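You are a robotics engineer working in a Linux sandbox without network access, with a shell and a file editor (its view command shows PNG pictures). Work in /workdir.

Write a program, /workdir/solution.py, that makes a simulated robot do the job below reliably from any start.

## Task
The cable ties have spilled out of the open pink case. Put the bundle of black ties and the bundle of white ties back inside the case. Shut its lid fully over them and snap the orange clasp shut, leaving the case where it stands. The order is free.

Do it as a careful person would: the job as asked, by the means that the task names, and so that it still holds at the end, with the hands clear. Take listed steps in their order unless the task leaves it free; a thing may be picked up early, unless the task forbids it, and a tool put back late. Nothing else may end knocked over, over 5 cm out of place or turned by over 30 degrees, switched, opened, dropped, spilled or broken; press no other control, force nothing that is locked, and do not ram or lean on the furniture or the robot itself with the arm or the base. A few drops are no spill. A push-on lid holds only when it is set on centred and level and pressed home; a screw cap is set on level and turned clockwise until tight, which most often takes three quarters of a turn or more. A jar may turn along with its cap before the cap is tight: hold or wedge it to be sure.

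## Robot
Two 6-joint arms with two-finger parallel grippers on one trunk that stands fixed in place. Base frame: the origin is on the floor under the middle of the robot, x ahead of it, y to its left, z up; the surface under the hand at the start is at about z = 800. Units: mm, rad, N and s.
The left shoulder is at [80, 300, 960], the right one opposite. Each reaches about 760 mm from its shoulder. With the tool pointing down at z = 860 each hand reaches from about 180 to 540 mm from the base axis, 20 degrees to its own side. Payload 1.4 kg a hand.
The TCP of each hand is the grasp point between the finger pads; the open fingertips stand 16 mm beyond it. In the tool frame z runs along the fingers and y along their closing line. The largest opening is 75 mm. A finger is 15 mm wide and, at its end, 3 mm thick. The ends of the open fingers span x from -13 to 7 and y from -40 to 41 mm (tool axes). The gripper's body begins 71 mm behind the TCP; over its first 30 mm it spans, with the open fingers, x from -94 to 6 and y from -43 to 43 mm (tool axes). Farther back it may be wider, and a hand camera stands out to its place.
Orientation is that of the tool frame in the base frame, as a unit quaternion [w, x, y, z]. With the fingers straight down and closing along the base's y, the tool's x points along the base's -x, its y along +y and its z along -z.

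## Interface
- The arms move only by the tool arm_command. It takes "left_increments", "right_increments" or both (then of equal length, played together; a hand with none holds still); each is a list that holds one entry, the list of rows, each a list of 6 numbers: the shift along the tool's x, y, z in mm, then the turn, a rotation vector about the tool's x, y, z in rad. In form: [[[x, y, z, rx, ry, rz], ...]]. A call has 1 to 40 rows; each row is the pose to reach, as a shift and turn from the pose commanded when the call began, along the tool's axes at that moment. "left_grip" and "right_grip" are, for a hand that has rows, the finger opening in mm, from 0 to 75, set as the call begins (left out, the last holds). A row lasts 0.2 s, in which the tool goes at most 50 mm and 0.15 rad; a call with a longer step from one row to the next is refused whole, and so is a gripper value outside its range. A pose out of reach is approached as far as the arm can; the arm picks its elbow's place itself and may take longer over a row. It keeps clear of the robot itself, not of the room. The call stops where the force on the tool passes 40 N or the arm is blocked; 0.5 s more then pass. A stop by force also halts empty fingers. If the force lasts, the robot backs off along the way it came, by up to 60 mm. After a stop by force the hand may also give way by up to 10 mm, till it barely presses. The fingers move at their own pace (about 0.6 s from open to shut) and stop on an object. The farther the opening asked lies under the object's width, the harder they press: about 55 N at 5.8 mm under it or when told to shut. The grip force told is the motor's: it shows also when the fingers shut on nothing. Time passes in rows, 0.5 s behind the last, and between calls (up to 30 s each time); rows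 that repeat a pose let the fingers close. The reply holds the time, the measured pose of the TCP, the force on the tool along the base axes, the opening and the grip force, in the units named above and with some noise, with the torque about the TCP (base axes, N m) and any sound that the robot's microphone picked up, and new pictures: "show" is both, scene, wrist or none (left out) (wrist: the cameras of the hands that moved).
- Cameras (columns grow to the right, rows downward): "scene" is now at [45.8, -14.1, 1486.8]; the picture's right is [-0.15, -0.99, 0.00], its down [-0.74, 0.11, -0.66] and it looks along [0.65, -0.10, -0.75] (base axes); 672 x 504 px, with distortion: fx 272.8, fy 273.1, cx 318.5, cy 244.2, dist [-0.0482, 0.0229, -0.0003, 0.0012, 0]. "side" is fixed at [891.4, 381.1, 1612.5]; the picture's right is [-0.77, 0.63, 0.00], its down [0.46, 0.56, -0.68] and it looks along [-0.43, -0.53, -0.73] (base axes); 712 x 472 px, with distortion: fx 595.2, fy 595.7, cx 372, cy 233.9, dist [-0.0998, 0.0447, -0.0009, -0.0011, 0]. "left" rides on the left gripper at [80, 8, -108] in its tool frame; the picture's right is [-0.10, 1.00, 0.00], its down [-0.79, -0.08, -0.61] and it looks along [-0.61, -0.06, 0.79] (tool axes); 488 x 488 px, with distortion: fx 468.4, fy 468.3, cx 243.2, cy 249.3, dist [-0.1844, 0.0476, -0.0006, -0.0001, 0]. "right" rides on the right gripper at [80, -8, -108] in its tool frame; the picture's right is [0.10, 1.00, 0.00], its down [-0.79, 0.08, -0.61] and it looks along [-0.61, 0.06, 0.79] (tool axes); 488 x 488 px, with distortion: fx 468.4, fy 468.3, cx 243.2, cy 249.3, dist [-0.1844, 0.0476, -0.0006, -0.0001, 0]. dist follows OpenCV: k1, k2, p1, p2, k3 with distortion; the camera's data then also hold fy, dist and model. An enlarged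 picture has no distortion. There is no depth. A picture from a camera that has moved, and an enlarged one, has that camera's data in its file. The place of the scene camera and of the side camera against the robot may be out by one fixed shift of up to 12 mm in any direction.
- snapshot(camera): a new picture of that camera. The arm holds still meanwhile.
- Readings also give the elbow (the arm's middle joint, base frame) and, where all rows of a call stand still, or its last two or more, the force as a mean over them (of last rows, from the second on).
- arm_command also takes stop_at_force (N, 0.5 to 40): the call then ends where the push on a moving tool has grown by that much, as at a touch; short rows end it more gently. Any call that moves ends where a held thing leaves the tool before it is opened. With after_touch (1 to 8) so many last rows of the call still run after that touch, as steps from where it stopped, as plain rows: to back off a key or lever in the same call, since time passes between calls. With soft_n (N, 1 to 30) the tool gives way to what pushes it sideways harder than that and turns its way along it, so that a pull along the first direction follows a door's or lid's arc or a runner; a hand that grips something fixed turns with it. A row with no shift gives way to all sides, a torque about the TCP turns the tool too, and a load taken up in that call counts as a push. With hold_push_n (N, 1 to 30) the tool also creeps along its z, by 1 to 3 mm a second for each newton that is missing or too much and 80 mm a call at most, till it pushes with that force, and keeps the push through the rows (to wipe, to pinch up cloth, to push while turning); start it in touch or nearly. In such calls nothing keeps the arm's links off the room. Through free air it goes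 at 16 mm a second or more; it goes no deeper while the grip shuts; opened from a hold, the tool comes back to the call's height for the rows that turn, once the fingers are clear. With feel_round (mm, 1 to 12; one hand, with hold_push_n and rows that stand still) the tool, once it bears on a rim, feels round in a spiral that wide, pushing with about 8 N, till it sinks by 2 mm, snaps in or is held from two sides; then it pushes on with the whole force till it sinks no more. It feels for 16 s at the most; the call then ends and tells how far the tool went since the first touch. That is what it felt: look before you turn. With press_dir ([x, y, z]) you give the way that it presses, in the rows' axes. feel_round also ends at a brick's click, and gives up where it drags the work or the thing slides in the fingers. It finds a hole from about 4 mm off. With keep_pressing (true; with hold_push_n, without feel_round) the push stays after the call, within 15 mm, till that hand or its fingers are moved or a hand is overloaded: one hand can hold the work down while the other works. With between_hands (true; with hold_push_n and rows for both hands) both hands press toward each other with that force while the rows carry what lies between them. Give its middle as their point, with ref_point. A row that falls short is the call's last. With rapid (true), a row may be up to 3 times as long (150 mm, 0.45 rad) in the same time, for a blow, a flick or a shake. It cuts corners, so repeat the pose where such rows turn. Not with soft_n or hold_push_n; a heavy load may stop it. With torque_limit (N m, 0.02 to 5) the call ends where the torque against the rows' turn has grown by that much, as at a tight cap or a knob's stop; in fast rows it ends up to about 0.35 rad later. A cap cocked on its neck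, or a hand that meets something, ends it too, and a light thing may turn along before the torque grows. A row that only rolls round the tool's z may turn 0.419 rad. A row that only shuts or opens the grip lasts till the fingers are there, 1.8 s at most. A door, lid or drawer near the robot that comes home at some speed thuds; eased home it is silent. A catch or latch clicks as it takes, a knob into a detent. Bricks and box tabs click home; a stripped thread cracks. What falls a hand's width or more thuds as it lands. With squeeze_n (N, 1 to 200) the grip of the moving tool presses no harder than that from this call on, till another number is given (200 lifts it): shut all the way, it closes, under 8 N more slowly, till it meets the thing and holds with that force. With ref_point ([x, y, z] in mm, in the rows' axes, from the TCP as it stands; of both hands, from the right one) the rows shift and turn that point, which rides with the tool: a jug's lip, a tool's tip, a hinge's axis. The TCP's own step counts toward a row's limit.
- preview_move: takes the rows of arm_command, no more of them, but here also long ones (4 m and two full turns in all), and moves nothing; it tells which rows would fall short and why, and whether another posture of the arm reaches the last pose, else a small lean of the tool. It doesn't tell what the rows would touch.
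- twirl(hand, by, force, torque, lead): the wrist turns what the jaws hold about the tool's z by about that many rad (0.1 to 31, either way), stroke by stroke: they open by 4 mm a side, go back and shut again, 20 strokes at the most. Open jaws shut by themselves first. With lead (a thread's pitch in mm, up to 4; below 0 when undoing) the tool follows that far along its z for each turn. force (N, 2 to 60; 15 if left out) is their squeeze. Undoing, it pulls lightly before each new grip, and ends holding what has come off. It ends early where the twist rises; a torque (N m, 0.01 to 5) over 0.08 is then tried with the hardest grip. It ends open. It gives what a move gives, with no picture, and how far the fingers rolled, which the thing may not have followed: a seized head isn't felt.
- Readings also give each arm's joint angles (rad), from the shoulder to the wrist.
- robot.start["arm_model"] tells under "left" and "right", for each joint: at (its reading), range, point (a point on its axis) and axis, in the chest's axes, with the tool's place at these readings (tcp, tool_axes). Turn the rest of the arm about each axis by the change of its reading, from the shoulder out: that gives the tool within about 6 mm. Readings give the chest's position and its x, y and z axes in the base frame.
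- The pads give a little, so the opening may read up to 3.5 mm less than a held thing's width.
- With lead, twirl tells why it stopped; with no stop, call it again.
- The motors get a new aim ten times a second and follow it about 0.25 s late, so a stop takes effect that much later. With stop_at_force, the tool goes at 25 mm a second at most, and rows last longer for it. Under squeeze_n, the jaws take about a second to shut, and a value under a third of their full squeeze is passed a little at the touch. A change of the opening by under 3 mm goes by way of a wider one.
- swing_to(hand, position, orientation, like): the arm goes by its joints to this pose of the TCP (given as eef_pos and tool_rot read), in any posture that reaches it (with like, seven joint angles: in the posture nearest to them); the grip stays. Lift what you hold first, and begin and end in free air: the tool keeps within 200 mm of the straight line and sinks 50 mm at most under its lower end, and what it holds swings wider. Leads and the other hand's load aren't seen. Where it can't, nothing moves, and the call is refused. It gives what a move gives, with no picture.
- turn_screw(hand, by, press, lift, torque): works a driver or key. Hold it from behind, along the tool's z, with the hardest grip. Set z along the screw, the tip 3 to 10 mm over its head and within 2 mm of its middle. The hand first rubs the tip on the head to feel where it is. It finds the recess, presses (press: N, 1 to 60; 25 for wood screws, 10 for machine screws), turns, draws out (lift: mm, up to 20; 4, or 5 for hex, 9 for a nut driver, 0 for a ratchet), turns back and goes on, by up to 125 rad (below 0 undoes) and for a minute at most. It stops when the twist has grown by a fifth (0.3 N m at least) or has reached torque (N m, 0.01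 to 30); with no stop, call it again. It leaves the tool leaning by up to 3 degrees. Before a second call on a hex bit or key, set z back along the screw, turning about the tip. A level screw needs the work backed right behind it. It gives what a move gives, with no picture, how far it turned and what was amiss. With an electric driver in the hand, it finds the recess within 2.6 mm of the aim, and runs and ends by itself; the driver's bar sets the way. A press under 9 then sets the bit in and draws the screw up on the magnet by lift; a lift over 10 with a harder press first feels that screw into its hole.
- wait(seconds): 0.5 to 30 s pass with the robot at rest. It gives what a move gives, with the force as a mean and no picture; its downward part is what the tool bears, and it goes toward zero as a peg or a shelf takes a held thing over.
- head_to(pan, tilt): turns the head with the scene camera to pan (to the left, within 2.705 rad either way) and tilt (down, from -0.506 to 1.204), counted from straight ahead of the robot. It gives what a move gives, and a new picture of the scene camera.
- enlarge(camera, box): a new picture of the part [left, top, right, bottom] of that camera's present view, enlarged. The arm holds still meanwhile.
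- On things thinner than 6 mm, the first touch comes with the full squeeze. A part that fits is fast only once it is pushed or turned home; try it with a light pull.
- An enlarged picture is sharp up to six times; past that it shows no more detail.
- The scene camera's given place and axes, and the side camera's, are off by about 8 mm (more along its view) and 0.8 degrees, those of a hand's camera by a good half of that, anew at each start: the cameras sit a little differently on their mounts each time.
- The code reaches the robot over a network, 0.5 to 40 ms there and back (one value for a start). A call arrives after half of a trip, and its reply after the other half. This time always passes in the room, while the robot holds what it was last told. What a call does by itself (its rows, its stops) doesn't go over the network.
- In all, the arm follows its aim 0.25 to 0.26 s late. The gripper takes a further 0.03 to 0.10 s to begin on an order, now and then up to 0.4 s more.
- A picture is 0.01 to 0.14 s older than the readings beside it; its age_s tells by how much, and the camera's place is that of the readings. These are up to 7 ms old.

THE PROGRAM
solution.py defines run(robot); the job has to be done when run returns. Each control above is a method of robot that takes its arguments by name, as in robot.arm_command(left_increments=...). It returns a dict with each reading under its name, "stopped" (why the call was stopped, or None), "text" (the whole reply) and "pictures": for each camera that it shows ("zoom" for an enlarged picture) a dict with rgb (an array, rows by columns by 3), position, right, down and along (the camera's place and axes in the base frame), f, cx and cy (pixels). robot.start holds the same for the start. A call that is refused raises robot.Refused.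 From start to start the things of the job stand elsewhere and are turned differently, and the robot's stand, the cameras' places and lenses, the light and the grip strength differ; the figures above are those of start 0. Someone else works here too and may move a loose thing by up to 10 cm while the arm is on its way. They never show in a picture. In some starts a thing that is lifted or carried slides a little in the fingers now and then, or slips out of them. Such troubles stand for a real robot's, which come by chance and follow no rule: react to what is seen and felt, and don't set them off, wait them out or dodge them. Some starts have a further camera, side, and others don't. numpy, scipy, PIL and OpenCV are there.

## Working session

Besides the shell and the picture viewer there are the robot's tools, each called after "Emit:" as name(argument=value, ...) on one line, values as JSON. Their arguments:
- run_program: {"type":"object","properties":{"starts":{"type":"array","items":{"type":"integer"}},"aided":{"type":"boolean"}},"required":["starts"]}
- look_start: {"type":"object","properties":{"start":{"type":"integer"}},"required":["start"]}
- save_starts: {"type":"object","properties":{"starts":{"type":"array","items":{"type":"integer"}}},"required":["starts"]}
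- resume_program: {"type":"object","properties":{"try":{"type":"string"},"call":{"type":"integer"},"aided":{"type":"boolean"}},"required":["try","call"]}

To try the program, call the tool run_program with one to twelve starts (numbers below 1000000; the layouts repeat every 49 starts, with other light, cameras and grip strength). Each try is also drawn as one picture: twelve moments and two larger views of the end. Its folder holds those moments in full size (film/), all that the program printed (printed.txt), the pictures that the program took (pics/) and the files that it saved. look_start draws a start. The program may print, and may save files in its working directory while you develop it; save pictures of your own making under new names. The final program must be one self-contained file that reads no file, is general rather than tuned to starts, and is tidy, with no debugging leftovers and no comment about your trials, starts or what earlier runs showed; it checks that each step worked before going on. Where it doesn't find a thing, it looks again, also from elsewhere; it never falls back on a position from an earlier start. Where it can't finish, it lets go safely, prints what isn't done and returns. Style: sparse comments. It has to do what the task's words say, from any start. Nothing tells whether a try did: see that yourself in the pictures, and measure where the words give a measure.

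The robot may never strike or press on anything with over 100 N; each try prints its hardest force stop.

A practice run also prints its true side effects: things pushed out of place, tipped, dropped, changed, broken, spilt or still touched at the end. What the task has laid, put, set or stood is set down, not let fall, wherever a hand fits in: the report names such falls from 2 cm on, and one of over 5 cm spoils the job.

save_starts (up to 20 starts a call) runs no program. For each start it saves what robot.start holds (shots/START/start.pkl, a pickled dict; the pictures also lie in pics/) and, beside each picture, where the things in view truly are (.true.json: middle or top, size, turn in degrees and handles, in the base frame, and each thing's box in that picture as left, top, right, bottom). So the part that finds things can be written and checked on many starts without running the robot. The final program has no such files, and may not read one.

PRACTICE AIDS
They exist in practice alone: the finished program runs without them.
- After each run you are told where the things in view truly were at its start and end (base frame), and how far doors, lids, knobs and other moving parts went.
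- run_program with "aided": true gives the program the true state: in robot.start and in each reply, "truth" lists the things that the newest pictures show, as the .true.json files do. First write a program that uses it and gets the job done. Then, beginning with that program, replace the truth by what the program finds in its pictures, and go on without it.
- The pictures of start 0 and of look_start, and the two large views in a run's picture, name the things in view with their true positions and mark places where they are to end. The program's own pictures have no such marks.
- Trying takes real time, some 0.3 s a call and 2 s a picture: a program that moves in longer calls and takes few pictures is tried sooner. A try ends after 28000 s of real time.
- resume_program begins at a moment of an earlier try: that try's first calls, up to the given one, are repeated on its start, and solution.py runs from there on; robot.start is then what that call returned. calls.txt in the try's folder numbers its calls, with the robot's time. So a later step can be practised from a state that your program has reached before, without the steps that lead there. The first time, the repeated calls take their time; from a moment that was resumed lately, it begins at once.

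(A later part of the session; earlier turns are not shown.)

Emit:
run_program(starts=[209,203,222,223,224,225,226,227,228,229,230,231])

```text
start 209: the program ran to its end; ended at 384 s after 167 calls; force stops 0; side effects: none; picture: runs/058_start209/film.png
truly, at the start (base frame, mm): black cable tie bundle middle [417.0, 90.0, 806.0], turned -143.0 degrees; pink case middle [586.0, -164.0, 818.0], turned 51.0 degrees; white cable tie bundle middle [716.0, 82.0, 806.0], turned 74.0 degrees; pink case lid middle [523.0, -111.0, 889.0], turned to 110.0 degrees (shut 0.0, open 110.0); orange case clasp middle [657.0, -77.0, 815.0], turned to 70.0 degrees (shut 0.0, open 70.0); wound stator middle [420.0, -329.0, 824.0], turned 178.0 degrees; wound stator middle [464.0, -330.0, 861.0], turned -92.0 degrees; green pen middle [375.0, 292.0, 804.0], turned -110.0 degrees; wound stator middle [508.0, -329.0, 898.0], turned 179.0 degrees; wound stator middle [419.0, -421.0, 861.0], turned -88.0 degrees; wound stator middle [508.0, -330.0, 824.0], turned -89.0 degrees; wound stator middle [375.0, -422.0, 824.0], turned 179.0 degrees; wound stator middle [463.0, -422.0, 898.0], turned -180.0 degrees; wound stator middle [463.0, -422.0, 824.0], turned 179.0 degrees; wound stator middle [552.0, -329.0, 861.0], turned 179.0 degrees; wound stator middle [507.0, -423.0, 861.0], turned 178.0 degrees
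truly, at the end (base frame, mm): black cable tie bundle middle [603.0, -180.0, 810.0], turned -137.0 degrees; pink case middle [587.0, -165.0, 818.0], turned 50.0 degrees; white cable tie bundle middle [572.0, -157.0, 810.0], turned 44.0 degrees; pink case lid middle [588.0, -165.0, 841.0], turned to -0.0 degrees (shut 0.0, open 110.0); orange case clasp middle [653.0, -85.0, 829.0], turned to 0.0 degrees (shut 0.0, open 70.0); wound stator middle [422.0, -513.0, 898.0], turned 179.0 degrees; wound stator middle [379.0, -514.0, 861.0], turned 179.0 degrees; wound stator middle [419.0, -421.0, 861.0], turned -88.0 degrees; wound stator middle [466.0, -515.0, 935.0], turned 178.0 degrees; wound stator middle [463.0, -422.0, 898.0], turned -180.0 degrees; wound stator middle [375.0, -422.0, 824.0], turned 179.0 degrees; wound stator middle [335.0, -514.0, 824.0], turned -88.0 degrees; wound stator middle [507.0, -421.0, 935.0], turned 179.0 degrees; wound stator middle [509.0, -514.0, 972.0], turned 180.0 degrees; wound stator middle [408.0, -606.0, 898.0], turned 180.0 degrees; wound stator middle [364.0, -605.0, 861.0], turned -179.0 degrees
truly, parts that move: pink case lid turns from 0 (shut) to 110 (open) degrees: 110 at the start, -0 to 110 on the way, -0 at the end; orange case clasp turns from 0 (shut) to 70 (open) degrees: 70 at the start, -0 to 70 on the way, 0 at the end; black-grip vice lever turns from 0 (shut) to 100 (open) degrees: 0 at the start, 0 to 0 on the way, 0 at the end; black-grip vice jaw slides from -14 (shut) to 2 (open) mm: -0 at the start, -0 to -0 on the way, -0 at the end

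start 203: the program ran to its end; ended at 257 s after 116 calls; force stops 0; side effects: none; picture: runs/058_start203/film.png
truly, at the start (base frame, mm): black cable tie bundle middle [366.0, 132.0, 806.0], turned 10.0 degrees; pink case middle [510.0, -26.0, 818.0], turned 173.0 degrees; white cable tie bundle middle [723.0, 48.0, 806.0], turned 153.0 degrees; pink case lid middle [499.0, -108.0, 889.0], turned to 110.0 degrees (shut 0.0, open 110.0); orange case clasp middle [398.0, -13.0, 815.0], turned to 70.0 degrees (shut 0.0, open 70.0); wound stator middle [375.0, -322.0, 824.0], turned 179.0 degrees; green pen middle [342.0, 292.0, 804.0], turned -110.0 degrees; wound stator middle [419.0, -321.0, 861.0], turned -88.0 degrees; wound stator middle [335.0, -414.0, 824.0], turned -88.0 degrees; wound stator middle [379.0, -414.0, 861.0], turned 179.0 degrees; wound stator middle [420.0, -229.0, 824.0], turned 178.0 degrees; wound stator middle [463.0, -322.0, 898.0], turned -180.0 degrees; wound stator middle [422.0, -413.0, 898.0], turned 179.0 degrees; wound stator middle [463.0, -322.0, 824.0], turned 179.0 degrees; wound stator middle [464.0, -230.0, 861.0], turned -92.0 degrees; wound stator middle [466.0, -415.0, 935.0], turned 178.0 degrees
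truly, at the end (base frame, mm): black cable tie bundle middle [511.0, -47.0, 810.0], turned -8.0 degrees; pink case middle [512.0, -26.0, 818.0], turned 173.0 degrees; white cable tie bundle middle [513.0, -5.0, 810.0], turned 177.0 degrees; pink case lid middle [512.0, -25.0, 841.0], turned to -0.0 degrees (shut 0.0, open 110.0); orange case clasp middle [409.0, -13.0, 829.0], turned to 0.0 degrees (shut 0.0, open 70.0); wound stator middle [408.0, -506.0, 898.0], turned 180.0 degrees; wound stator middle [422.0, -413.0, 898.0], turned 179.0 degrees; wound stator middle [379.0, -414.0, 861.0], turned 179.0 degrees; wound stator middle [364.0, -505.0, 861.0], turned -179.0 degrees; wound stator middle [452.0, -506.0, 935.0], turned -90.0 degrees; wound stator middle [466.0, -415.0, 935.0], turned 178.0 degrees; wound stator middle [335.0, -414.0, 824.0], turned -88.0 degrees; wound stator middle [320.0, -507.0, 824.0], turned 179.0 degrees; wound stator middle [496.0, -507.0, 972.0], turned -90.0 degrees; wound stator middle [509.0, -414.0, 972.0], turned 180.0 degrees; wound stator middle [419.0, -321.0, 861.0], turned -88.0 degrees
truly, parts that move: pink case lid turns from 0 (shut) to 110 (open) degrees: 110 at the start, -0 to 110 on the way, -0 at the end; orange case clasp turns from 0 (shut) to 70 (open) degrees: 70 at the start, 0 to 70 on the way, 0 at the end; black-grip vice lever turns from 0 (shut) to 100 (open) degrees: 0 at the start, 0 to 0 on the way, 0 at the end

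start 222: the program ran to its end; ended at 267 s after 124 calls; force stops 0; side effects: none; picture: runs/058_start222/film.png
truly, at the start (base frame, mm): black cable tie bundle middle [367.0, 202.0, 806.0], turned 98.0 degrees; pink case middle [503.0, -84.0, 818.0], turned -8.0 degrees; white cable tie bundle middle [568.0, 143.0, 806.0], turned 88.0 degrees; pink case lid middle [516.0, -2.0, 889.0], turned to 110.0 degrees (shut 0.0, open 110.0); orange case clasp middle [614.0, -101.0, 815.0], turned to 70.0 degrees (shut 0.0, open 70.0); wound stator middle [420.0, -329.0, 824.0], turned 178.0 degrees; wound stator middle [464.0, -330.0, 861.0], turned -92.0 degrees; wound stator middle [508.0, -329.0, 898.0], turned 179.0 degrees; green pen middle [342.0, 365.0, 804.0], turned -110.0 degrees; wound stator middle [419.0, -421.0, 861.0], turned -88.0 degrees; wound stator middle [508.0, -330.0, 824.0], turned -89.0 degrees; wound stator middle [463.0, -422.0, 898.0], turned -180.0 degrees; wound stator middle [375.0, -422.0, 824.0], turned 179.0 degrees; wound stator middle [463.0, -422.0, 824.0], turned 179.0 degrees; wound stator middle [552.0, -329.0, 861.0], turned 179.0 degrees; wound stator middle [507.0, -423.0, 861.0], turned 178.0 degrees
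truly, at the end (base frame, mm): black cable tie bundle middle [502.0, -68.0, 810.0], turned -10.0 degrees; pink case middle [504.0, -85.0, 818.0], turned -8.0 degrees; white cable tie bundle middle [511.0, -112.0, 810.0], turned 170.0 degrees; pink case lid middle [505.0, -86.0, 841.0], turned to -0.0 degrees (shut 0.0, open 110.0); orange case clasp middle [607.0, -100.0, 829.0], turned to 0.0 degrees (shut 0.0, open 70.0); wound stator middle [422.0, -513.0, 898.0], turned 179.0 degrees; wound stator middle [379.0, -514.0, 861.0], turned 179.0 degrees; wound stator middle [419.0, -421.0, 861.0], turned -88.0 degrees; wound stator middle [466.0, -515.0, 935.0], turned 178.0 degrees; wound stator middle [463.0, -422.0, 898.0], turned -180.0 degrees; wound stator middle [335.0, -514.0, 824.0], turned -88.0 degrees; wound stator middle [375.0, -422.0, 824.0], turned 179.0 degrees; wound stator middle [507.0, -421.0, 935.0], turned 179.0 degrees; wound stator middle [509.0, -514.0, 972.0], turned 180.0 degrees; wound stator middle [408.0, -606.0, 898.0], turned 180.0 degrees; wound stator middle [364.0, -605.0, 861.0], turned -179.0 degrees
truly, parts that move: pink case lid turns from 0 (shut) to 110 (open) degrees: 110 at the start, -0 to 110 on the way, -0 at the end; orange case clasp turns from 0 (shut) to 70 (open) degrees: 70 at the start, 0 to 70 on the way, 0 at the end; black-grip vice lever turns from 0 (shut) to 100 (open) degrees: 0 at the start, 0 to 0 on the way, 0 at the end

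start 223: the program ran to its end; ended at 226 s after 107 calls; force stops 0; side effects: none; picture: runs/058_start223/film.png
truly, at the start (base frame, mm): black cable tie bundle middle [368.0, 5.0, 806.0], turned -20.0 degrees; pink case middle [408.0, -151.0, 818.0], turned -93.0 degrees; white cable tie bundle middle [603.0, 8.0, 806.0], turned 36.0 degrees; pink case lid middle [490.0, -156.0, 889.0], turned to 110.0 degrees (shut 0.0, open 110.0); orange case clasp middle [403.0, -263.0, 815.0], turned to 70.0 degrees (shut 0.0, open 70.0); wound stator middle [420.0, -379.0, 824.0], turned 178.0 degrees; wound stator middle [464.0, -380.0, 861.0], turned -92.0 degrees; wound stator middle [508.0, -379.0, 898.0], turned 179.0 degrees; wound stator middle [508.0, -380.0, 824.0], turned -89.0 degrees; green pen middle [283.0, 242.0, 804.0], turned -110.0 degrees; wound stator middle [552.0, -379.0, 861.0], turned 179.0 degrees; wound stator middle [419.0, -471.0, 861.0], turned -88.0 degrees; wound stator middle [552.0, -381.0, 935.0], turned 180.0 degrees; tally book middle [534.0, 208.0, 804.0], turned -172.0 degrees; wound stator middle [375.0, -472.0, 824.0], turned 179.0 degrees; wound stator middle [463.0, -472.0, 898.0], turned -180.0 degrees
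truly, at the end (base frame, mm): black cable tie bundle middle [432.0, -153.0, 810.0], turned 89.0 degrees; pink case middle [412.0, -151.0, 818.0], turned -90.0 degrees; white cable tie bundle middle [393.0, -156.0, 810.0], turned 88.0 degrees; pink case lid middle [411.0, -152.0, 841.0], turned to -0.0 degrees (shut 0.0, open 110.0); orange case clasp middle [412.0, -255.0, 829.0], turned to 0.0 degrees (shut 0.0, open 70.0); wound stator middle [419.0, -471.0, 861.0], turned -88.0 degrees; wound stator middle [463.0, -472.0, 898.0], turned -180.0 degrees; wound stator middle [422.0, -563.0, 898.0], turned 179.0 degrees; wound stator middle [375.0, -472.0, 824.0], turned 179.0 degrees; wound stator middle [379.0, -564.0, 861.0], turned 179.0 degrees; wound stator middle [466.0, -565.0, 935.0], turned 178.0 degrees; wound stator middle [507.0, -471.0, 935.0], turned 179.0 degrees; wound stator middle [335.0, -564.0, 824.0], turned -88.0 degrees; slotted stator middle [372.0, 550.0, 836.0], turned -149.0 degrees; wound stator middle [464.0, -380.0, 861.0], turned -92.0 degrees; wound stator middle [420.0, -379.0, 824.0], turned 178.0 degrees
truly, parts that move: pink case lid turns from 0 (shut) to 110 (open) degrees: 110 at the start, -0 to 110 on the way, -0 at the end; orange case clasp turns from 0 (shut) to 70 (open) degrees: 70 at the start, 0 to 70 on the way, 0 at the end; black-grip vice lever turns from 0 (shut) to 100 (open) degrees: 0 at the start, 0 to 0 on the way, 0 at the end; black-grip vice jaw slides from -14 (shut) to 2 (open) mm: -0 at the start, -0 to -0 on the way, -0 at the end

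start 224: the program ran to its end; ended at 218 s after 105 calls; force stops 0; side effects: none; picture: runs/058_start224/film.png
truly, at the start (base frame, mm): black cable tie bundle middle [298.0, 90.0, 806.0], turned -18.0 degrees; pink case middle [441.0, -106.0, 818.0], turned -91.0 degrees; white cable tie bundle middle [590.0, 19.0, 806.0], turned -29.0 degrees; pink case lid middle [524.0, -108.0, 889.0], turned to 110.0 degrees (shut 0.0, open 110.0); orange case clasp middle [439.0, -218.0, 815.0], turned to 70.0 degrees (shut 0.0, open 70.0); wound stator middle [370.0, -379.0, 824.0], turned 178.0 degrees; green pen middle [292.0, 318.0, 804.0], turned -110.0 degrees; wound stator middle [414.0, -380.0, 861.0], turned -92.0 degrees; tally book middle [544.0, 284.0, 804.0], turned -172.0 degrees; wound stator middle [458.0, -379.0, 898.0], turned 179.0 degrees; wound stator middle [325.0, -472.0, 824.0], turned 179.0 degrees; wound stator middle [369.0, -471.0, 861.0], turned -88.0 degrees; wound stator middle [458.0, -380.0, 824.0], turned -89.0 degrees; wound stator middle [413.0, -472.0, 898.0], turned -180.0 degrees; wound stator middle [413.0, -472.0, 824.0], turned 179.0 degrees; wound stator middle [502.0, -379.0, 861.0], turned 179.0 degrees
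truly, at the end (base frame, mm): black cable tie bundle middle [459.0, -108.0, 810.0], turned 90.0 degrees; pink case middle [441.0, -106.0, 818.0], turned -91.0 degrees; white cable tie bundle middle [418.0, -106.0, 810.0], turned 93.0 degrees; pink case lid middle [440.0, -107.0, 841.0], turned to -0.0 degrees (shut 0.0, open 110.0); orange case clasp middle [439.0, -210.0, 829.0], turned to 0.0 degrees (shut 0.0, open 70.0); wound stator middle [413.0, -472.0, 898.0], turned -180.0 degrees; wound stator middle [369.0, -471.0, 861.0], turned -88.0 degrees; wound stator middle [372.0, -563.0, 898.0], turned 179.0 degrees; wound stator middle [416.0, -565.0, 935.0], turned 178.0 degrees; wound stator middle [457.0, -471.0, 935.0], turned 179.0 degrees; wound stator middle [329.0, -564.0, 861.0], turned 179.0 degrees; wound stator middle [459.0, -564.0, 972.0], turned 180.0 degrees; wound stator middle [325.0, -472.0, 824.0], turned 179.0 degrees; wound stator middle [501.0, -471.0, 972.0], turned 179.0 degrees; slotted stator middle [322.0, 550.0, 836.0], turned -149.0 degrees; wound stator middle [414.0, -380.0, 861.0], turned -92.0 degrees
truly, parts that move: pink case lid turns from 0 (shut) to 110 (open) degrees: 110 at the start, -0 to 110 on the way, -0 at the end; orange case clasp turns from 0 (shut) to 70 (open) degrees: 70 at the start, 0 to 70 on the way, 0 at the end; black-grip vice lever turns from 0 (shut) to 100 (open) degrees: 0 at the start, 0 to 0 on the way, 0 at the end; black-grip vice jaw slides from -14 (shut) to 2 (open) mm: -0 at the start, -0 to -0 on the way, -0 at the end

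start 225: the program ran to its end; ended at 237 s after 111 calls; force stops 0; side effects: none; picture: runs/058_start225/film.png
truly, at the start (base frame, mm): black cable tie bundle middle [391.0, 233.0, 806.0], turned -3.0 degrees; pink case middle [524.0, 14.0, 818.0], turned -90.0 degrees; white cable tie bundle middle [623.0, 266.0, 806.0], turned -42.0 degrees; pink case lid middle [607.0, 13.0, 889.0], turned to 110.0 degrees (shut 0.0, open 110.0); orange case clasp middle [524.0, -98.0, 815.0], turned to 70.0 degrees (shut 0.0, open 70.0); wound stator middle [375.0, -372.0, 824.0], turned 179.0 degrees; wound stator middle [420.0, -279.0, 824.0], turned 178.0 degrees; wound stator middle [419.0, -371.0, 861.0], turned -88.0 degrees; wound stator middle [464.0, -280.0, 861.0], turned -92.0 degrees; wound stator middle [463.0, -372.0, 898.0], turned -180.0 degrees; wound stator middle [335.0, -464.0, 824.0], turned -88.0 degrees; wound stator middle [379.0, -464.0, 861.0], turned 179.0 degrees; wound stator middle [463.0, -372.0, 824.0], turned 179.0 degrees; green pen middle [342.0, 468.0, 804.0], turned -110.0 degrees; wound stator middle [422.0, -463.0, 898.0], turned 179.0 degrees; wound stator middle [508.0, -279.0, 898.0], turned 179.0 degrees
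truly, at the end (base frame, mm): black cable tie bundle middle [506.0, 9.0, 810.0], turned 88.0 degrees; pink case middle [524.0, 14.0, 818.0], turned -90.0 degrees; white cable tie bundle middle [547.0, 15.0, 810.0], turned -88.0 degrees; pink case lid middle [523.0, 13.0, 841.0], turned to -0.0 degrees (shut 0.0, open 110.0); orange case clasp middle [523.0, -90.0, 829.0], turned to 0.0 degrees (shut 0.0, open 70.0); wound stator middle [422.0, -463.0, 898.0], turned 179.0 degrees; wound stator middle [379.0, -464.0, 861.0], turned 179.0 degrees; wound stator middle [466.0, -465.0, 935.0], turned 178.0 degrees; wound stator middle [408.0, -556.0, 898.0], turned 180.0 degrees; wound stator middle [335.0, -464.0, 824.0], turned -88.0 degrees; wound stator middle [364.0, -555.0, 861.0], turned -179.0 degrees; wound stator middle [452.0, -556.0, 935.0], turned -90.0 degrees; wound stator middle [509.0, -464.0, 972.0], turned 180.0 degrees; wound stator middle [419.0, -371.0, 861.0], turned -88.0 degrees; wound stator middle [463.0, -372.0, 898.0], turned -180.0 degrees; wound stator middle [375.0, -372.0, 824.0], turned 179.0 degrees
truly, parts that move: pink case lid turns from 0 (shut) to 110 (open) degrees: 110 at the start, -0 to 110 on the way, -0 at the end; orange case clasp turns from 0 (shut) to 70 (open) degrees: 70 at the start, 0 to 70 on the way, 0 at the end; black-grip vice lever turns from 0 (shut) to 100 (open) degrees: 0 at the start, 0 to 0 on the way, 0 at the end

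start 226: the simulator could not run this start; take another

start 227: the program ran to its end; ended at 314 s after 136 calls; force stops 0; side effects: none; picture: runs/058_start227/film.png
truly, at the start (base frame, mm): black cable tie bundle middle [445.0, 206.0, 806.0], turned -97.0 degrees; pink case middle [572.0, -74.0, 818.0], turned 17.0 degrees; white cable tie bundle middle [588.0, 199.0, 806.0], turned 25.0 degrees; pink case lid middle [549.0, 5.0, 889.0], turned to 110.0 degrees (shut 0.0, open 110.0); orange case clasp middle [680.0, -41.0, 815.0], turned to 70.0 degrees (shut 0.0, open 70.0); wound stator middle [375.0, -372.0, 824.0], turned 179.0 degrees; wound stator middle [420.0, -279.0, 824.0], turned 178.0 degrees; wound stator middle [419.0, -371.0, 861.0], turned -88.0 degrees; green pen middle [342.0, 420.0, 804.0], turned -110.0 degrees; wound stator middle [464.0, -280.0, 861.0], turned -92.0 degrees; wound stator middle [463.0, -372.0, 898.0], turned -180.0 degrees; wound stator middle [335.0, -464.0, 824.0], turned -88.0 degrees; wound stator middle [379.0, -464.0, 861.0], turned 179.0 degrees; wound stator middle [463.0, -372.0, 824.0], turned 179.0 degrees; wound stator middle [422.0, -463.0, 898.0], turned 179.0 degrees; wound stator middle [508.0, -279.0, 898.0], turned 179.0 degrees
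truly, at the end (base frame, mm): black cable tie bundle middle [563.0, -54.0, 810.0], turned -162.0 degrees; pink case middle [571.0, -74.0, 818.0], turned 17.0 degrees; white cable tie bundle middle [572.0, -95.0, 810.0], turned 14.0 degrees; pink case lid middle [572.0, -74.0, 841.0], turned to -0.0 degrees (shut 0.0, open 110.0); orange case clasp middle [671.0, -43.0, 829.0], turned to 0.0 degrees (shut 0.0, open 70.0); wound stator middle [422.0, -463.0, 898.0], turned 179.0 degrees; wound stator middle [379.0, -464.0, 861.0], turned 179.0 degrees; wound stator middle [466.0, -465.0, 935.0], turned 178.0 degrees; wound stator middle [335.0, -464.0, 824.0], turned -88.0 degrees; wound stator middle [408.0, -556.0, 898.0], turned 180.0 degrees; wound stator middle [364.0, -555.0, 861.0], turned -179.0 degrees; wound stator middle [452.0, -556.0, 935.0], turned -90.0 degrees; wound stator middle [419.0, -371.0, 861.0], turned -88.0 degrees; wound stator middle [509.0, -464.0, 972.0], turned 180.0 degrees; wound stator middle [463.0, -372.0, 898.0], turned -180.0 degrees; wound stator middle [375.0, -372.0, 824.0], turned 179.0 degrees
truly, parts that move: pink case lid turns from 0 (shut) to 110 (open) degrees: 110 at the start, 0 to 110 on the way, -0 at the end; orange case clasp turns from 0 (shut) to 70 (open) degrees: 70 at the start, 0 to 70 on the way, 0 at the end; black-grip vice lever turns from 0 (shut) to 100 (open) degrees: 0 at the start, 0 to 0 on the way, 0 at the end; black-grip vice jaw slides from -14 (shut) to 2 (open) mm: -0 at the start, -0 to -0 on the way, -0 at the end

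start 228: the program ran to its end; ended at 228 s after 108 calls; force stops 0; side effects: none; picture: runs/058_start228/film.png
truly, at the start (base frame, mm): black cable tie bundle middle [348.0, 35.0, 806.0], turned -178.0 degrees; pink case middle [486.0, -182.0, 818.0], turned -1.0 degrees; white cable tie bundle middle [702.0, -54.0, 806.0], turned 80.0 degrees; pink case lid middle [488.0, -99.0, 889.0], turned to 110.0 degrees (shut 0.0, open 110.0); orange case clasp middle [598.0, -184.0, 815.0], turned to 70.0 degrees (shut 0.0, open 70.0); wound stator middle [420.0, -329.0, 824.0], turned 178.0 degrees; wound stator middle [464.0, -330.0, 861.0], turned -92.0 degrees; wound stator middle [508.0, -329.0, 898.0], turned 179.0 degrees; green pen middle [342.0, 223.0, 804.0], turned -110.0 degrees; wound stator middle [419.0, -421.0, 861.0], turned -88.0 degrees; wound stator middle [508.0, -330.0, 824.0], turned -89.0 degrees; wound stator middle [375.0, -422.0, 824.0], turned 179.0 degrees; wound stator middle [463.0, -422.0, 898.0], turned -180.0 degrees; wound stator middle [463.0, -422.0, 824.0], turned 179.0 degrees; wound stator middle [552.0, -329.0, 861.0], turned 179.0 degrees; wound stator middle [552.0, -331.0, 935.0], turned 180.0 degrees
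truly, at the end (base frame, mm): black cable tie bundle middle [486.0, -164.0, 810.0], turned 180.0 degrees; pink case middle [484.0, -183.0, 818.0], turned -1.0 degrees; white cable tie bundle middle [483.0, -199.0, 810.0], turned 5.0 degrees; pink case lid middle [484.0, -184.0, 841.0], turned to -0.0 degrees (shut 0.0, open 110.0); orange case clasp middle [588.0, -185.0, 829.0], turned to 0.0 degrees (shut 0.0, open 70.0); wound stator middle [422.0, -513.0, 898.0], turned 179.0 degrees; wound stator middle [379.0, -514.0, 861.0], turned 179.0 degrees; wound stator middle [466.0, -515.0, 935.0], turned 178.0 degrees; wound stator middle [419.0, -421.0, 861.0], turned -88.0 degrees; wound stator middle [463.0, -422.0, 898.0], turned -180.0 degrees; wound stator middle [335.0, -514.0, 824.0], turned -88.0 degrees; wound stator middle [375.0, -422.0, 824.0], turned 179.0 degrees; wound stator middle [509.0, -514.0, 972.0], turned 180.0 degrees; wound stator middle [507.0, -421.0, 935.0], turned 179.0 degrees; wound stator middle [408.0, -606.0, 898.0], turned 180.0 degrees; wound stator middle [364.0, -605.0, 861.0], turned -179.0 degrees
truly, parts that move: pink case lid turns from 0 (shut) to 110 (open) degrees: 110 at the start, -0 to 110 on the way, -0 at the end; orange case clasp turns from 0 (shut) to 70 (open) degrees: 70 at the start, 0 to 70 on the way, 0 at the end; black-grip vice lever turns from 0 (shut) to 100 (open) degrees: 0 at the start, 0 to 0 on the way, 0 at the end

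start 229: the program ran to its end; ended at 369 s after 151 calls; force stops 0; side effects: none; picture: runs/058_start229/film.png
truly, at the start (base frame, mm): black cable tie bundle middle [502.0, -7.0, 806.0], turned -85.0 degrees; pink case middle [650.0, -166.0, 818.0], turned -15.0 degrees; white cable tie bundle middle [611.0, -17.0, 806.0], turned 38.0 degrees; pink case lid middle [672.0, -86.0, 889.0], turned to 110.0 degrees (shut 0.0, open 110.0); orange case clasp middle [759.0, -194.0, 815.0], turned to 70.0 degrees (shut 0.0, open 70.0); wound stator middle [470.0, -329.0, 824.0], turned 178.0 degrees; green pen middle [392.0, 238.0, 804.0], turned -110.0 degrees; wound stator middle [514.0, -330.0, 861.0], turned -92.0 degrees; wound stator middle [425.0, -422.0, 824.0], turned 179.0 degrees; wound stator middle [469.0, -421.0, 861.0], turned -88.0 degrees; wound stator middle [558.0, -329.0, 898.0], turned 179.0 degrees; wound stator middle [513.0, -422.0, 898.0], turned -180.0 degrees; wound stator middle [558.0, -330.0, 824.0], turned -89.0 degrees; wound stator middle [557.0, -423.0, 861.0], turned 178.0 degrees; wound stator middle [557.0, -421.0, 935.0], turned 179.0 degrees; wound stator middle [602.0, -329.0, 861.0], turned 179.0 degrees
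truly, at the end (base frame, mm): black cable tie bundle middle [643.0, -190.0, 810.0], turned 163.0 degrees; pink case middle [643.0, -169.0, 818.0], turned -19.0 degrees; white cable tie bundle middle [648.0, -146.0, 810.0], turned -21.0 degrees; pink case lid middle [644.0, -170.0, 841.0], turned to -0.0 degrees (shut 0.0, open 110.0); orange case clasp middle [741.0, -203.0, 829.0], turned to 0.0 degrees (shut 0.0, open 70.0); wound stator middle [429.0, -514.0, 861.0], turned 179.0 degrees; wound stator middle [472.0, -513.0, 898.0], turned 179.0 degrees; wound stator middle [385.0, -514.0, 824.0], turned -88.0 degrees; wound stator middle [469.0, -421.0, 861.0], turned -88.0 degrees; wound stator middle [425.0, -422.0, 824.0], turned 179.0 degrees; wound stator middle [516.0, -515.0, 935.0], turned 178.0 degrees; wound stator middle [513.0, -422.0, 898.0], turned -180.0 degrees; wound stator middle [414.0, -605.0, 861.0], turned -179.0 degrees; wound stator middle [458.0, -606.0, 898.0], turned 180.0 degrees; wound stator middle [370.0, -607.0, 824.0], turned 179.0 degrees; wound stator middle [559.0, -514.0, 972.0], turned 180.0 degrees
truly, parts that move: pink case lid turns from 0 (shut) to 110 (open) degrees: 110 at the start, -0 to 110 on the way, -0 at the end; orange case clasp turns from 0 (shut) to 70 (open) degrees: 70 at the start, 0 to 70 on the way, 0 at the end; black-grip vice lever turns from 0 (shut) to 100 (open) degrees: 0 at the start, 0 to 0 on the way, 0 at the end

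start 230: the program ran to its end; ended at 253 s after 113 calls; force stops 0; side effects: none; picture: runs/058_start230/film.png
truly, at the start (base frame, mm): black cable tie bundle middle [307.0, 38.0, 806.0], turned -94.0 degrees; pink case middle [477.0, -58.0, 818.0], turned 166.0 degrees; white cable tie bundle middle [650.0, -30.0, 806.0], turned -90.0 degrees; pink case lid middle [455.0, -138.0, 889.0], turned to 110.0 degrees (shut 0.0, open 110.0); orange case clasp middle [368.0, -30.0, 815.0], turned to 70.0 degrees (shut 0.0, open 70.0); wound stator middle [370.0, -329.0, 824.0], turned 178.0 degrees; green pen middle [323.0, 292.0, 804.0], turned -110.0 degrees; wound stator middle [414.0, -330.0, 861.0], turned -92.0 degrees; wound stator middle [325.0, -422.0, 824.0], turned 179.0 degrees; wound stator middle [369.0, -421.0, 861.0], turned -88.0 degrees; wound stator middle [458.0, -329.0, 898.0], turned 179.0 degrees; wound stator middle [413.0, -422.0, 898.0], turned -180.0 degrees; wound stator middle [458.0, -330.0, 824.0], turned -89.0 degrees; wound stator middle [413.0, -422.0, 824.0], turned 179.0 degrees; wound stator middle [457.0, -423.0, 861.0], turned 178.0 degrees; wound stator middle [502.0, -329.0, 861.0], turned 179.0 degrees
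truly, at the end (base frame, mm): black cable tie bundle middle [489.0, -46.0, 810.0], turned 165.0 degrees; pink case middle [480.0, -60.0, 818.0], turned 166.0 degrees; white cable tie bundle middle [484.0, -86.0, 810.0], turned 167.0 degrees; pink case lid middle [480.0, -59.0, 841.0], turned to -0.0 degrees (shut 0.0, open 110.0); orange case clasp middle [379.0, -34.0, 829.0], turned to 0.0 degrees (shut 0.0, open 70.0); wound stator middle [372.0, -513.0, 898.0], turned 179.0 degrees; wound stator middle [416.0, -515.0, 935.0], turned 178.0 degrees; wound stator middle [413.0, -422.0, 898.0], turned -180.0 degrees; wound stator middle [369.0, -421.0, 861.0], turned -88.0 degrees; wound stator middle [329.0, -514.0, 861.0], turned 179.0 degrees; wound stator middle [459.0, -514.0, 972.0], turned 180.0 degrees; wound stator middle [457.0, -421.0, 935.0], turned 179.0 degrees; wound stator middle [325.0, -422.0, 824.0], turned 179.0 degrees; wound stator middle [501.0, -421.0, 972.0], turned 179.0 degrees; wound stator middle [285.0, -514.0, 824.0], turned -88.0 degrees; wound stator middle [503.0, -514.0, 1009.0], turned -89.0 degrees
truly, parts that move: pink case lid turns from 0 (shut) to 110 (open) degrees: 110 at the start, -0 to 110 on the way, -0 at the end; orange case clasp turns from 0 (shut) to 70 (open) degrees: 70 at the start, 0 to 70 on the way, 0 at the end; black-grip vice lever turns from 0 (shut) to 100 (open) degrees: 0 at the start, 0 to 0 on the way, 0 at the end; black-grip vice jaw slides from -14 (shut) to 2 (open) mm: -0 at the start, -0 to -0 on the way, -0 at the end

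start 231: the program ran to its end; ended at 320 s after 137 calls; force stops 0; side effects: none; picture: runs/058_start231/film.png
truly, at the start (base frame, mm): black cable tie bundle middle [375.0, 19.0, 806.0], turned -179.0 degrees; pink case middle [523.0, -136.0, 818.0], turned -88.0 degrees; white cable tie bundle middle [610.0, 66.0, 806.0], turned -180.0 degrees; pink case lid middle [606.0, -134.0, 889.0], turned to 110.0 degrees (shut 0.0, open 110.0); orange case clasp middle [527.0, -248.0, 815.0], turned to 70.0 degrees (shut 0.0, open 70.0); green pen middle [359.0, 292.0, 804.0], turned -110.0 degrees; wound stator middle [470.0, -329.0, 824.0], turned 178.0 degrees; wound stator middle [514.0, -330.0, 861.0], turned -92.0 degrees; wound stator middle [425.0, -422.0, 824.0], turned 179.0 degrees; wound stator middle [469.0, -421.0, 861.0], turned -88.0 degrees; wound stator middle [558.0, -329.0, 898.0], turned 179.0 degrees; wound stator middle [513.0, -422.0, 898.0], turned -180.0 degrees; wound stator middle [558.0, -330.0, 824.0], turned -89.0 degrees; wound stator middle [557.0, -423.0, 861.0], turned 178.0 degrees; wound stator middle [557.0, -421.0, 935.0], turned 179.0 degrees; wound stator middle [602.0, -329.0, 861.0], turned 179.0 degrees
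truly, at the end (base frame, mm): black cable tie bundle middle [512.0, -139.0, 810.0], turned -88.0 degrees; pink case middle [529.0, -134.0, 818.0], turned -87.0 degrees; white cable tie bundle middle [551.0, -130.0, 810.0], turned 104.0 degrees; pink case lid middle [528.0, -135.0, 841.0], turned to -0.0 degrees (shut 0.0, open 110.0); orange case clasp middle [534.0, -238.0, 829.0], turned to 0.0 degrees (shut 0.0, open 70.0); wound stator middle [429.0, -514.0, 861.0], turned 179.0 degrees; wound stator middle [472.0, -513.0, 898.0], turned 179.0 degrees; wound stator middle [385.0, -514.0, 824.0], turned -88.0 degrees; wound stator middle [469.0, -421.0, 861.0], turned -88.0 degrees; wound stator middle [516.0, -515.0, 935.0], turned 178.0 degrees; wound stator middle [425.0, -422.0, 824.0], turned 179.0 degrees; wound stator middle [414.0, -605.0, 861.0], turned -179.0 degrees; wound stator middle [513.0, -422.0, 898.0], turned -180.0 degrees; wound stator middle [458.0, -606.0, 898.0], turned 180.0 degrees; wound stator middle [370.0, -607.0, 824.0], turned 179.0 degrees; green pen middle [359.0, 292.0, 804.0], turned -110.0 degrees
truly, parts that move: pink case lid turns from 0 (shut) to 110 (open) degrees: 110 at the start, -0 to 110 on the way, -0 at the end; orange case clasp turns from 0 (shut) to 70 (open) degrees: 70 at the start, 0 to 70 on the way, 0 at the end; black-grip vice lever turns from 0 (shut) to 100 (open) degrees: 0 at the start, 0 to 0 on the way, 0 at the end
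```

```bash
cd /workdir && cmp solution.py old/final3.py && wc -c runs/058_*/printed.txt | head -14; cat runs/058_*/printed.txt; cat sm.py | head -30
```

```text
0 runs/058_start203/printed.txt
0 runs/058_start209/printed.txt
0 runs/058_start222/printed.txt
0 runs/058_start223/printed.txt
0 runs/058_start224/printed.txt
0 runs/058_start225/printed.txt
0 runs/058_start227/printed.txt
0 runs/058_start228/printed.txt
0 runs/058_start229/printed.txt
0 runs/058_start230/printed.txt
0 runs/058_start231/printed.txt
0 total
import sys,glob,re,os
for d in sorted(glob.glob(f'runs/{sys.argv[1]}_start*'),key=os.path.getmtime):
    if not os.path.exists(d+'/log.txt'): continue
    out=[]
    for l in open(d+'/log.txt'):
        w=l.split()
        if w[1]=='gripped': out.append('G%.0f'%float(w[2]))
        elif w[1]=='exact': out.append('c%.0f'%float(w[-1]))
        elif w[1]=='after': out.append(w[2])
        elif w[1]=='release': out.append('R')
        elif w[1]=='in' and float(w[3])>0.06: out.append('inplace'+w[3])
        elif w[1]=='look' and w[2]=='case' and 'None' in l: out.append('nofit'+w[0])
        elif w[1]=='look' and w[2]=='for' and float(w[-1])<0.55: out.append('?')
        elif w[1]=='lid': out.append('lid%.0f'%float(w[2]))
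        elif w[1]=='share': out.append('share'+w[2]+w[3][0]+('!' if w[4]=='None' else ''))
        elif w[1]=='hook': out.append('h(%s,%.1f)'%(w[-2],float(w[-1])))
        elif w[1]=='clasp' and w[2]!='in': out.append('cl%.0f'%float(w[3]))
        elif w[1]=='clasp': out.append('S%.0f'%float(w[4]))
        elif w[1]=='slide': out.append('sl')
        elif w[1]=='!!': out.append('['+w[0]+(' '.join(w[2:14]) if w[2]!='None' else ' '.join(w[3:])[:60].replace("{'heard': ",'').strip("}'"))+']')
    print(d[5:],' '.join(out),open(d+'/printed.txt').read().strip()[:60] if os.path.exists(d+'/printed.txt') else '')
```

View /workdir/runs/058_start229/film.png

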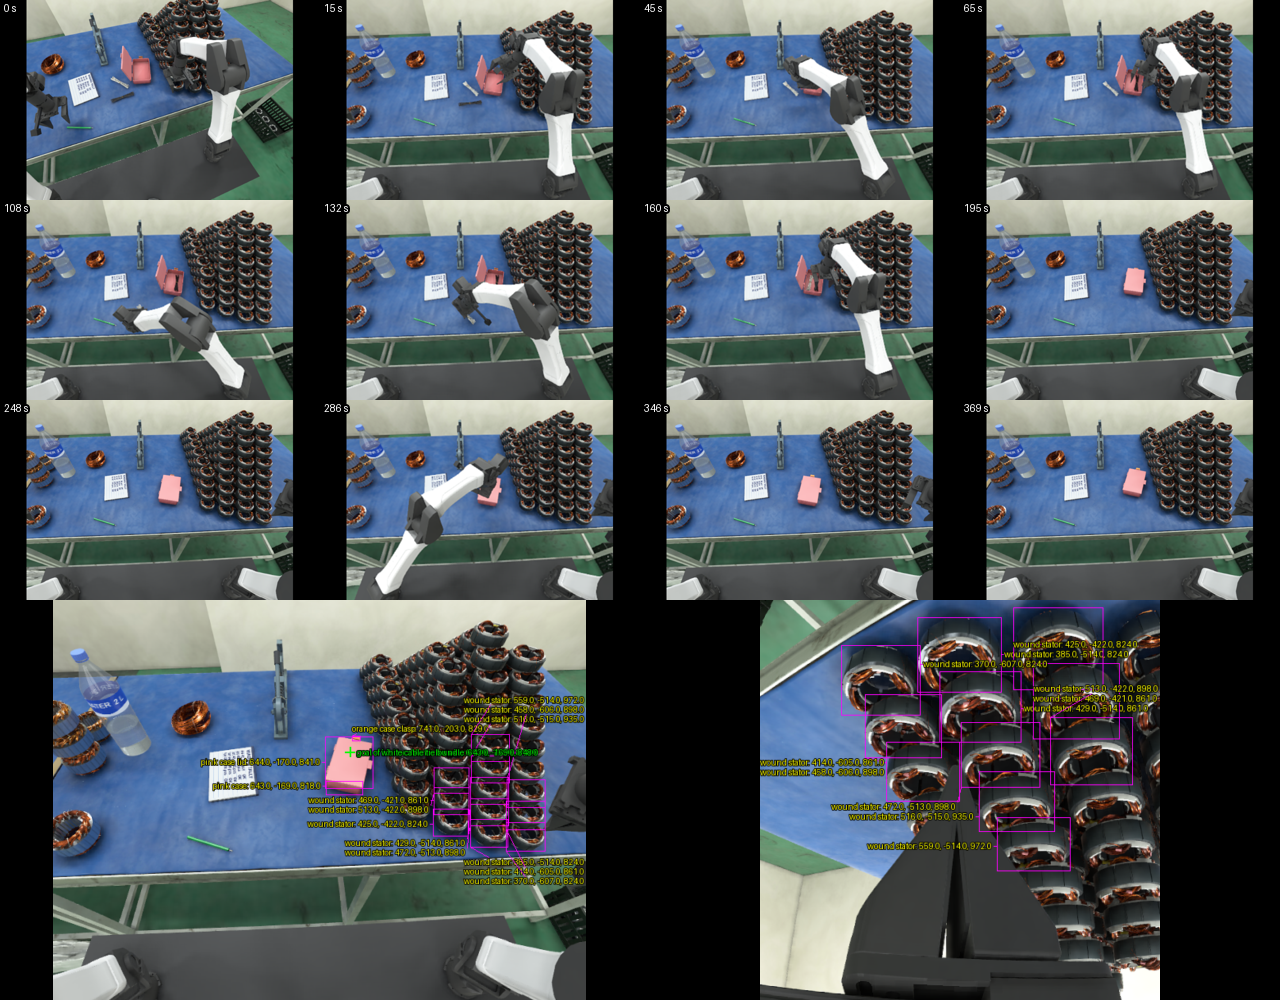

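```bash
cd /workdir && grep -n "^def \|^[A-Z_]* =" plan.py | tr '\n' ';' | cut -c1-1500; echo; sed -n '/^def hook/,$p' plan.py; cat doc.txt; grep -l " slide " runs/04[2-9]_*/log.txt runs/05*_*/log.txt | tr '\n' ' '
```

```text
4:TIP = np.array([2.3, 0.0, 16.0]);6:FINGER_EDGES = np.array([[(x, 2.7 * s, 16), (root, 6.5 * s, -5)] for x, root in ((-3, -21.9), (7.7, 7.7)) for s in (-1, 1)]);7:BUNDLE_POINTS = block((-66, -33, 0, 33, 66), (-9, 9), (0,));9:CLASP_END = (108.1, 0, 47.3);10:MIDWAY = np.array([430.0, 0.0, TABLE + 6]);11:LEVERS = np.array([450, 450, 350, 200, 150, 100]);14:def apply(R, v):;18:def flipped(R):;22:def along(p, way, distances):;26:def backward(R):;30:def aimed(arm, p, tilt, swing, roll):;36:def apart(R, other):;40:def plan_look(world, arm, points, hint=None, distance=240, margin=0):;70:def plan_way(world, arm, goal, gap):;98:GRASPS = [(-56, 56), (-1, 1), (-0.25, 0.25), (-0.45, 0.45), (-6, 6), (0, 1)];99:LAYS = [(-14, 14), (-32, 32), (0, 20), (-0.3, 0.3), (-0.15, 0.15), (-0.95, 0.95), (0, 1)];102:def grasp(bundle, x):;112:def grasp_cost(world, arm, colour, x, bundle=None):;120:def lay(case, middle, axes, x):;128:def lay_cost(world, arm, colour, middle, axes, x):;135:def plan_carry(world, arm, colour, seed=None):;143:def remoteness(world, middles):;148:def moved_to(x):;152:def plan_move(world, arm, colour, seed=None):;166:def drag(arm, bundle, x):;190:def plan_drag(world, arm, colour, seed=None):;202:def bearing(frame, R, depth):;217:def lid_sweep(arm, case, x):;231:def plan_lid(world, arm):;242:def hook(arm, case, x):;262:def plan_hook(world, arm, slipped=()):;280:def hold(arm, case, x):;288:def plan_hold(world, arm):;297:def shove(arm, case, shift, x):;309:def plan_shove(world, arm

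def hook(arm, case, x):
    """Poses that get the closed fingers behind the clasp, round its end or one side, and carry it shut.
    Also gives its angles on the way and the fingers' lean."""
    depth, tilt, swing, roll, side, spare = x.T[..., None]
    side = np.round(side)
    angles = case.clasp * np.r_[1, 1, np.linspace(1, 0, 7), 0]
    frames = case.R @ turn(1, angles) @ turn(0, side * np.pi / 2)
    R = aimed(arm, case.world(Case.PIVOT), tilt, swing, roll)
    offset, off, over = bearing(frames, R, depth)
    edge = CLASP_END - np.stack([0 * side, 12.7 * side, 8 * side ** 2], -1)
    # Fingers that lean far over the clasp meet its lip before its outer edge.
    p = case.on_clasp(edge, angles) + offset + 9.3 * np.maximum(-dot(off, frames[..., 0]), 0)[..., None] * off
    p += np.outer([0, 0, *np.linspace(-3, -7, 7), 0], case.R[:, 0])
    p[..., :2, :] += (spare + depth * np.maximum(-R[..., 2] @ case.R[:, 0], 0))[..., None] * case.R[:, 0]
    p += (side * [-9, -9, *[4] * 7, 0])[..., None] * case.R[:, 1]
    p[..., 0, :] += 40 * backward(R[..., 0, :, :])
    p[..., -1, :] += 8 * off[..., -1, :]
    return p, R, angles, over[..., 0]


def plan_hook(world, arm, slipped=()):
    def cost(x):
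        p, R, angles, over = hook(arm, world.case, x)
        some = [1, 3, 5, 8]
        lack = np.maximum(world.shortfall(arm, p[:, :1], R, 0),
                          world.shortfall(arm, p[:, some], R, 0, touch='clasp', clasp=angles[some, None]) - 3)
        low = TABLE + 1.5 - (p[:, 1, 2] + (R[:, 0, 2] @ FINGER_EDGES.reshape(-1, 3).T).min(-1))
        askew = np.abs(R[:, 0, :, 2] @ world.case.R[:, 1]) * np.maximum(over - 1.2, 0)
        # Fingers that point at the case push with their tips, too near the pivot.
        pointing = np.maximum(-R[:, 0, :, 2] @ world.case.R[:, 0] - 0.25, 0)
        return (strain(lack) + 3 * np.maximum(low, 0) + 8 * np.maximum(over - 0.8, 0) + 160 * np.maximum(over - 1.97, 0)
                + 25 * askew + 7 * pointing + np.abs(x - [12, 0.2, 0, 0, 0, 11]) @ [1.2, 1, 2, 0.3, 0, 0.4]
                + (3 + 100 * np.maximum(over - 1.35, 0)) * (np.abs(x[:, 4]) > 0.5)
                + 3 * (np.round(x[:, 4:5]) == np.round(slipped)).sum(1) ** 2)

    return search([(3, 12), (-0.9, 1.1), (-1.1, 1.1), (-1.9, 1.9), (-1.2, 1.2), (7, 11)], cost, 3000, 10)


def hold(arm, case, x):
    """Poses over and on the shut lid, for the closed fingers to hold the case down."""
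    ahead, across, tilt, swing, roll = x.T
    R = aimed(arm, case.p, tilt, swing, roll)
    rise = TIP[2] * R[..., 2, 2] + TIP[0] * R[..., 2, 0] - (R[..., 2, :] @ FINGER_EDGES[:, 0].T).min(-1)
    return along(case.world(np.stack([ahead, across, 44.6 + rise], -1)) - R @ TIP, UP, [45, 0]), R


def plan_hold(world, arm):
    def cost(x):
        p, R = hold(arm, world.case, x)
        lack = world.shortfall(arm, p, R[:, None], 0, touch='lid')
        return strain(lack) + np.abs(x - [-30, 0, 0, 0, 0]) @ [0.02, 0.08, 3, 3, 0.3]

    return search([(-78, 50), (-38, 38), (-0.5, 1.2), (-0.9, 0.9), (-1.9, 1.9)], cost, 1200)


def shove(arm, case, shift, x):
    """Poses that push the shut case by one end, in line with its middle; the shift they give, and the fingers' lean."""
    across, depth, tilt, swing, roll = x.T
    frame = case.R @ turn(2, np.pi * (shift @ case.R[:, 0] > 0))
    R = aimed(arm, case.p, tilt, swing, roll)
    offset, _, over = bearing(frame, R, depth)
    lever = 96.5 * frame[:, 0] + across[..., None] * frame[:, 1]
    gained = unit(lever) * dot(unit(lever), shift)[..., None]
    p, off = case.p + lever + 44.6 * UP + offset, 10 * frame[:, 0]
    return np.stack([p + off + 40 * backward(R), p + off, p, p + gained, p + gained + off], -2), R, gained, over


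def plan_shove(world, arm, shift):
    beyond = World(world.room, world.case.changed([*3 * shift[:2], 0, 0, 0]))

    def cost(x):
        p, R, gained, over = shove(arm, world.case, shift, x)
        lack = np.maximum(world.shortfall(arm, p[:, :3], R[:, None], 0, touch='lid body'),
                          beyond.shortfall(arm, p[:, 3:], R[:, None], 0, touch='lid body'))
        return (strain(lack) + 0.4 * np.linalg.norm(shift - gained, axis=1) + 3 * over + 40 * np.maximum(over - 0.9, 0)
                + np.abs(x[:, 1:] - [20, 0.1, 0, 0]) @ [0.6, 1, 2, 0.3])

    return search([(-42, 42), (8, 20), (-0.5, 1.1), (-0.9, 0.9), (-1.9, 1.9)], cost, 1200)


def plan_clasp(world, arms, tried=()):
    """The cost of shutting the clasp, the arm that hooks it, and the one that holds the case down, with its plan."""
    options = []
    for worker, holder in (arms, arms[::-1]):
        x, cost = plan_hook(world, worker)
        p, R, _, over = hook(worker, world.case, x)
        toll = 20 * tried.count(worker)
        options.append((toll + cost + 25 + 60 * max(over - 0.8, 0), worker, None, None))
        if toll + cost < min(o[0] for o in options):
            y, more = plan_hold(world.beside(worker, p[[0, 1, -2]], R), holder)
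            options.append((toll + cost + more, worker, holder, y))
            if more > 12:
                y, more = plan_hold(world, holder)
                cost = plan_hook(world.beside(holder, *hold(holder, world.case, y)), worker)[1]
                options.append((toll + cost + more, worker, holder, y))
    return min(options, key=lambda o: o[0])


def plan_shift(world, arms, tried):
    """The least pull on the case, beside its clasp, that brings the clasp well within reach and can be undone."""
    def doubt(cost):
        return cost + max(cost - 27, 0)

    home, best = world.case, (doubt(plan_clasp(world, arms, tried)[0]), np.zeros(3))
    for distance in (25, 45, 65, 85):
        toll = 10 + 0.3 * distance
        for across in (-36, 36):
            shift = distance * home.R @ unit([-96.5, across, 0])
            moved = World(world.room, home.changed([*shift[:2], 0, 0, 0]))
            rim = [world.room.distance(c.world(block((-95, 0, 95), (-55, 55), (8,)))).min() for c in (moved.case, home)]
            if toll + 18 < best[0] and rim[0] > min(rim[1], 7) - 1:
                pull, push = [min(plan_shove(w, arm, s)[1] for arm in arms) for w, s in ((world, shift), (moved, -shift))]
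                if push < 45:
                    best = min(best, (toll + 0.5 * pull + doubt(plan_clasp(moved, arms)[0]), shift), key=lambda o: o[0])
    return best[1]
"""Puts both bundles of cable ties into the pink case, then shuts its lid and its clasp.

The head camera finds the case, the bundles and the obstacles. The case's known shape calibrates each arm through
its hand camera. Every move is searched for within reach and clear of the room, and checked in a new picture.
Units are mm and rad, in the base frame.
"""
runs/042_start0/log.txt runs/042_start23/log.txt runs/043_start23/log.txt runs/043_start25/log.txt runs/043_start33/log.txt runs/043_start40/log.txt runs/043_start43/log.txt runs/043_start44/log.txt runs/047_start72/log.txt runs/047_start82/log.txt runs/047_start84/log.txt runs/047_start89/log.txt runs/052_start1003/log.txt runs/052_start1013/log.txt runs/054_start1013/log.txt 
```

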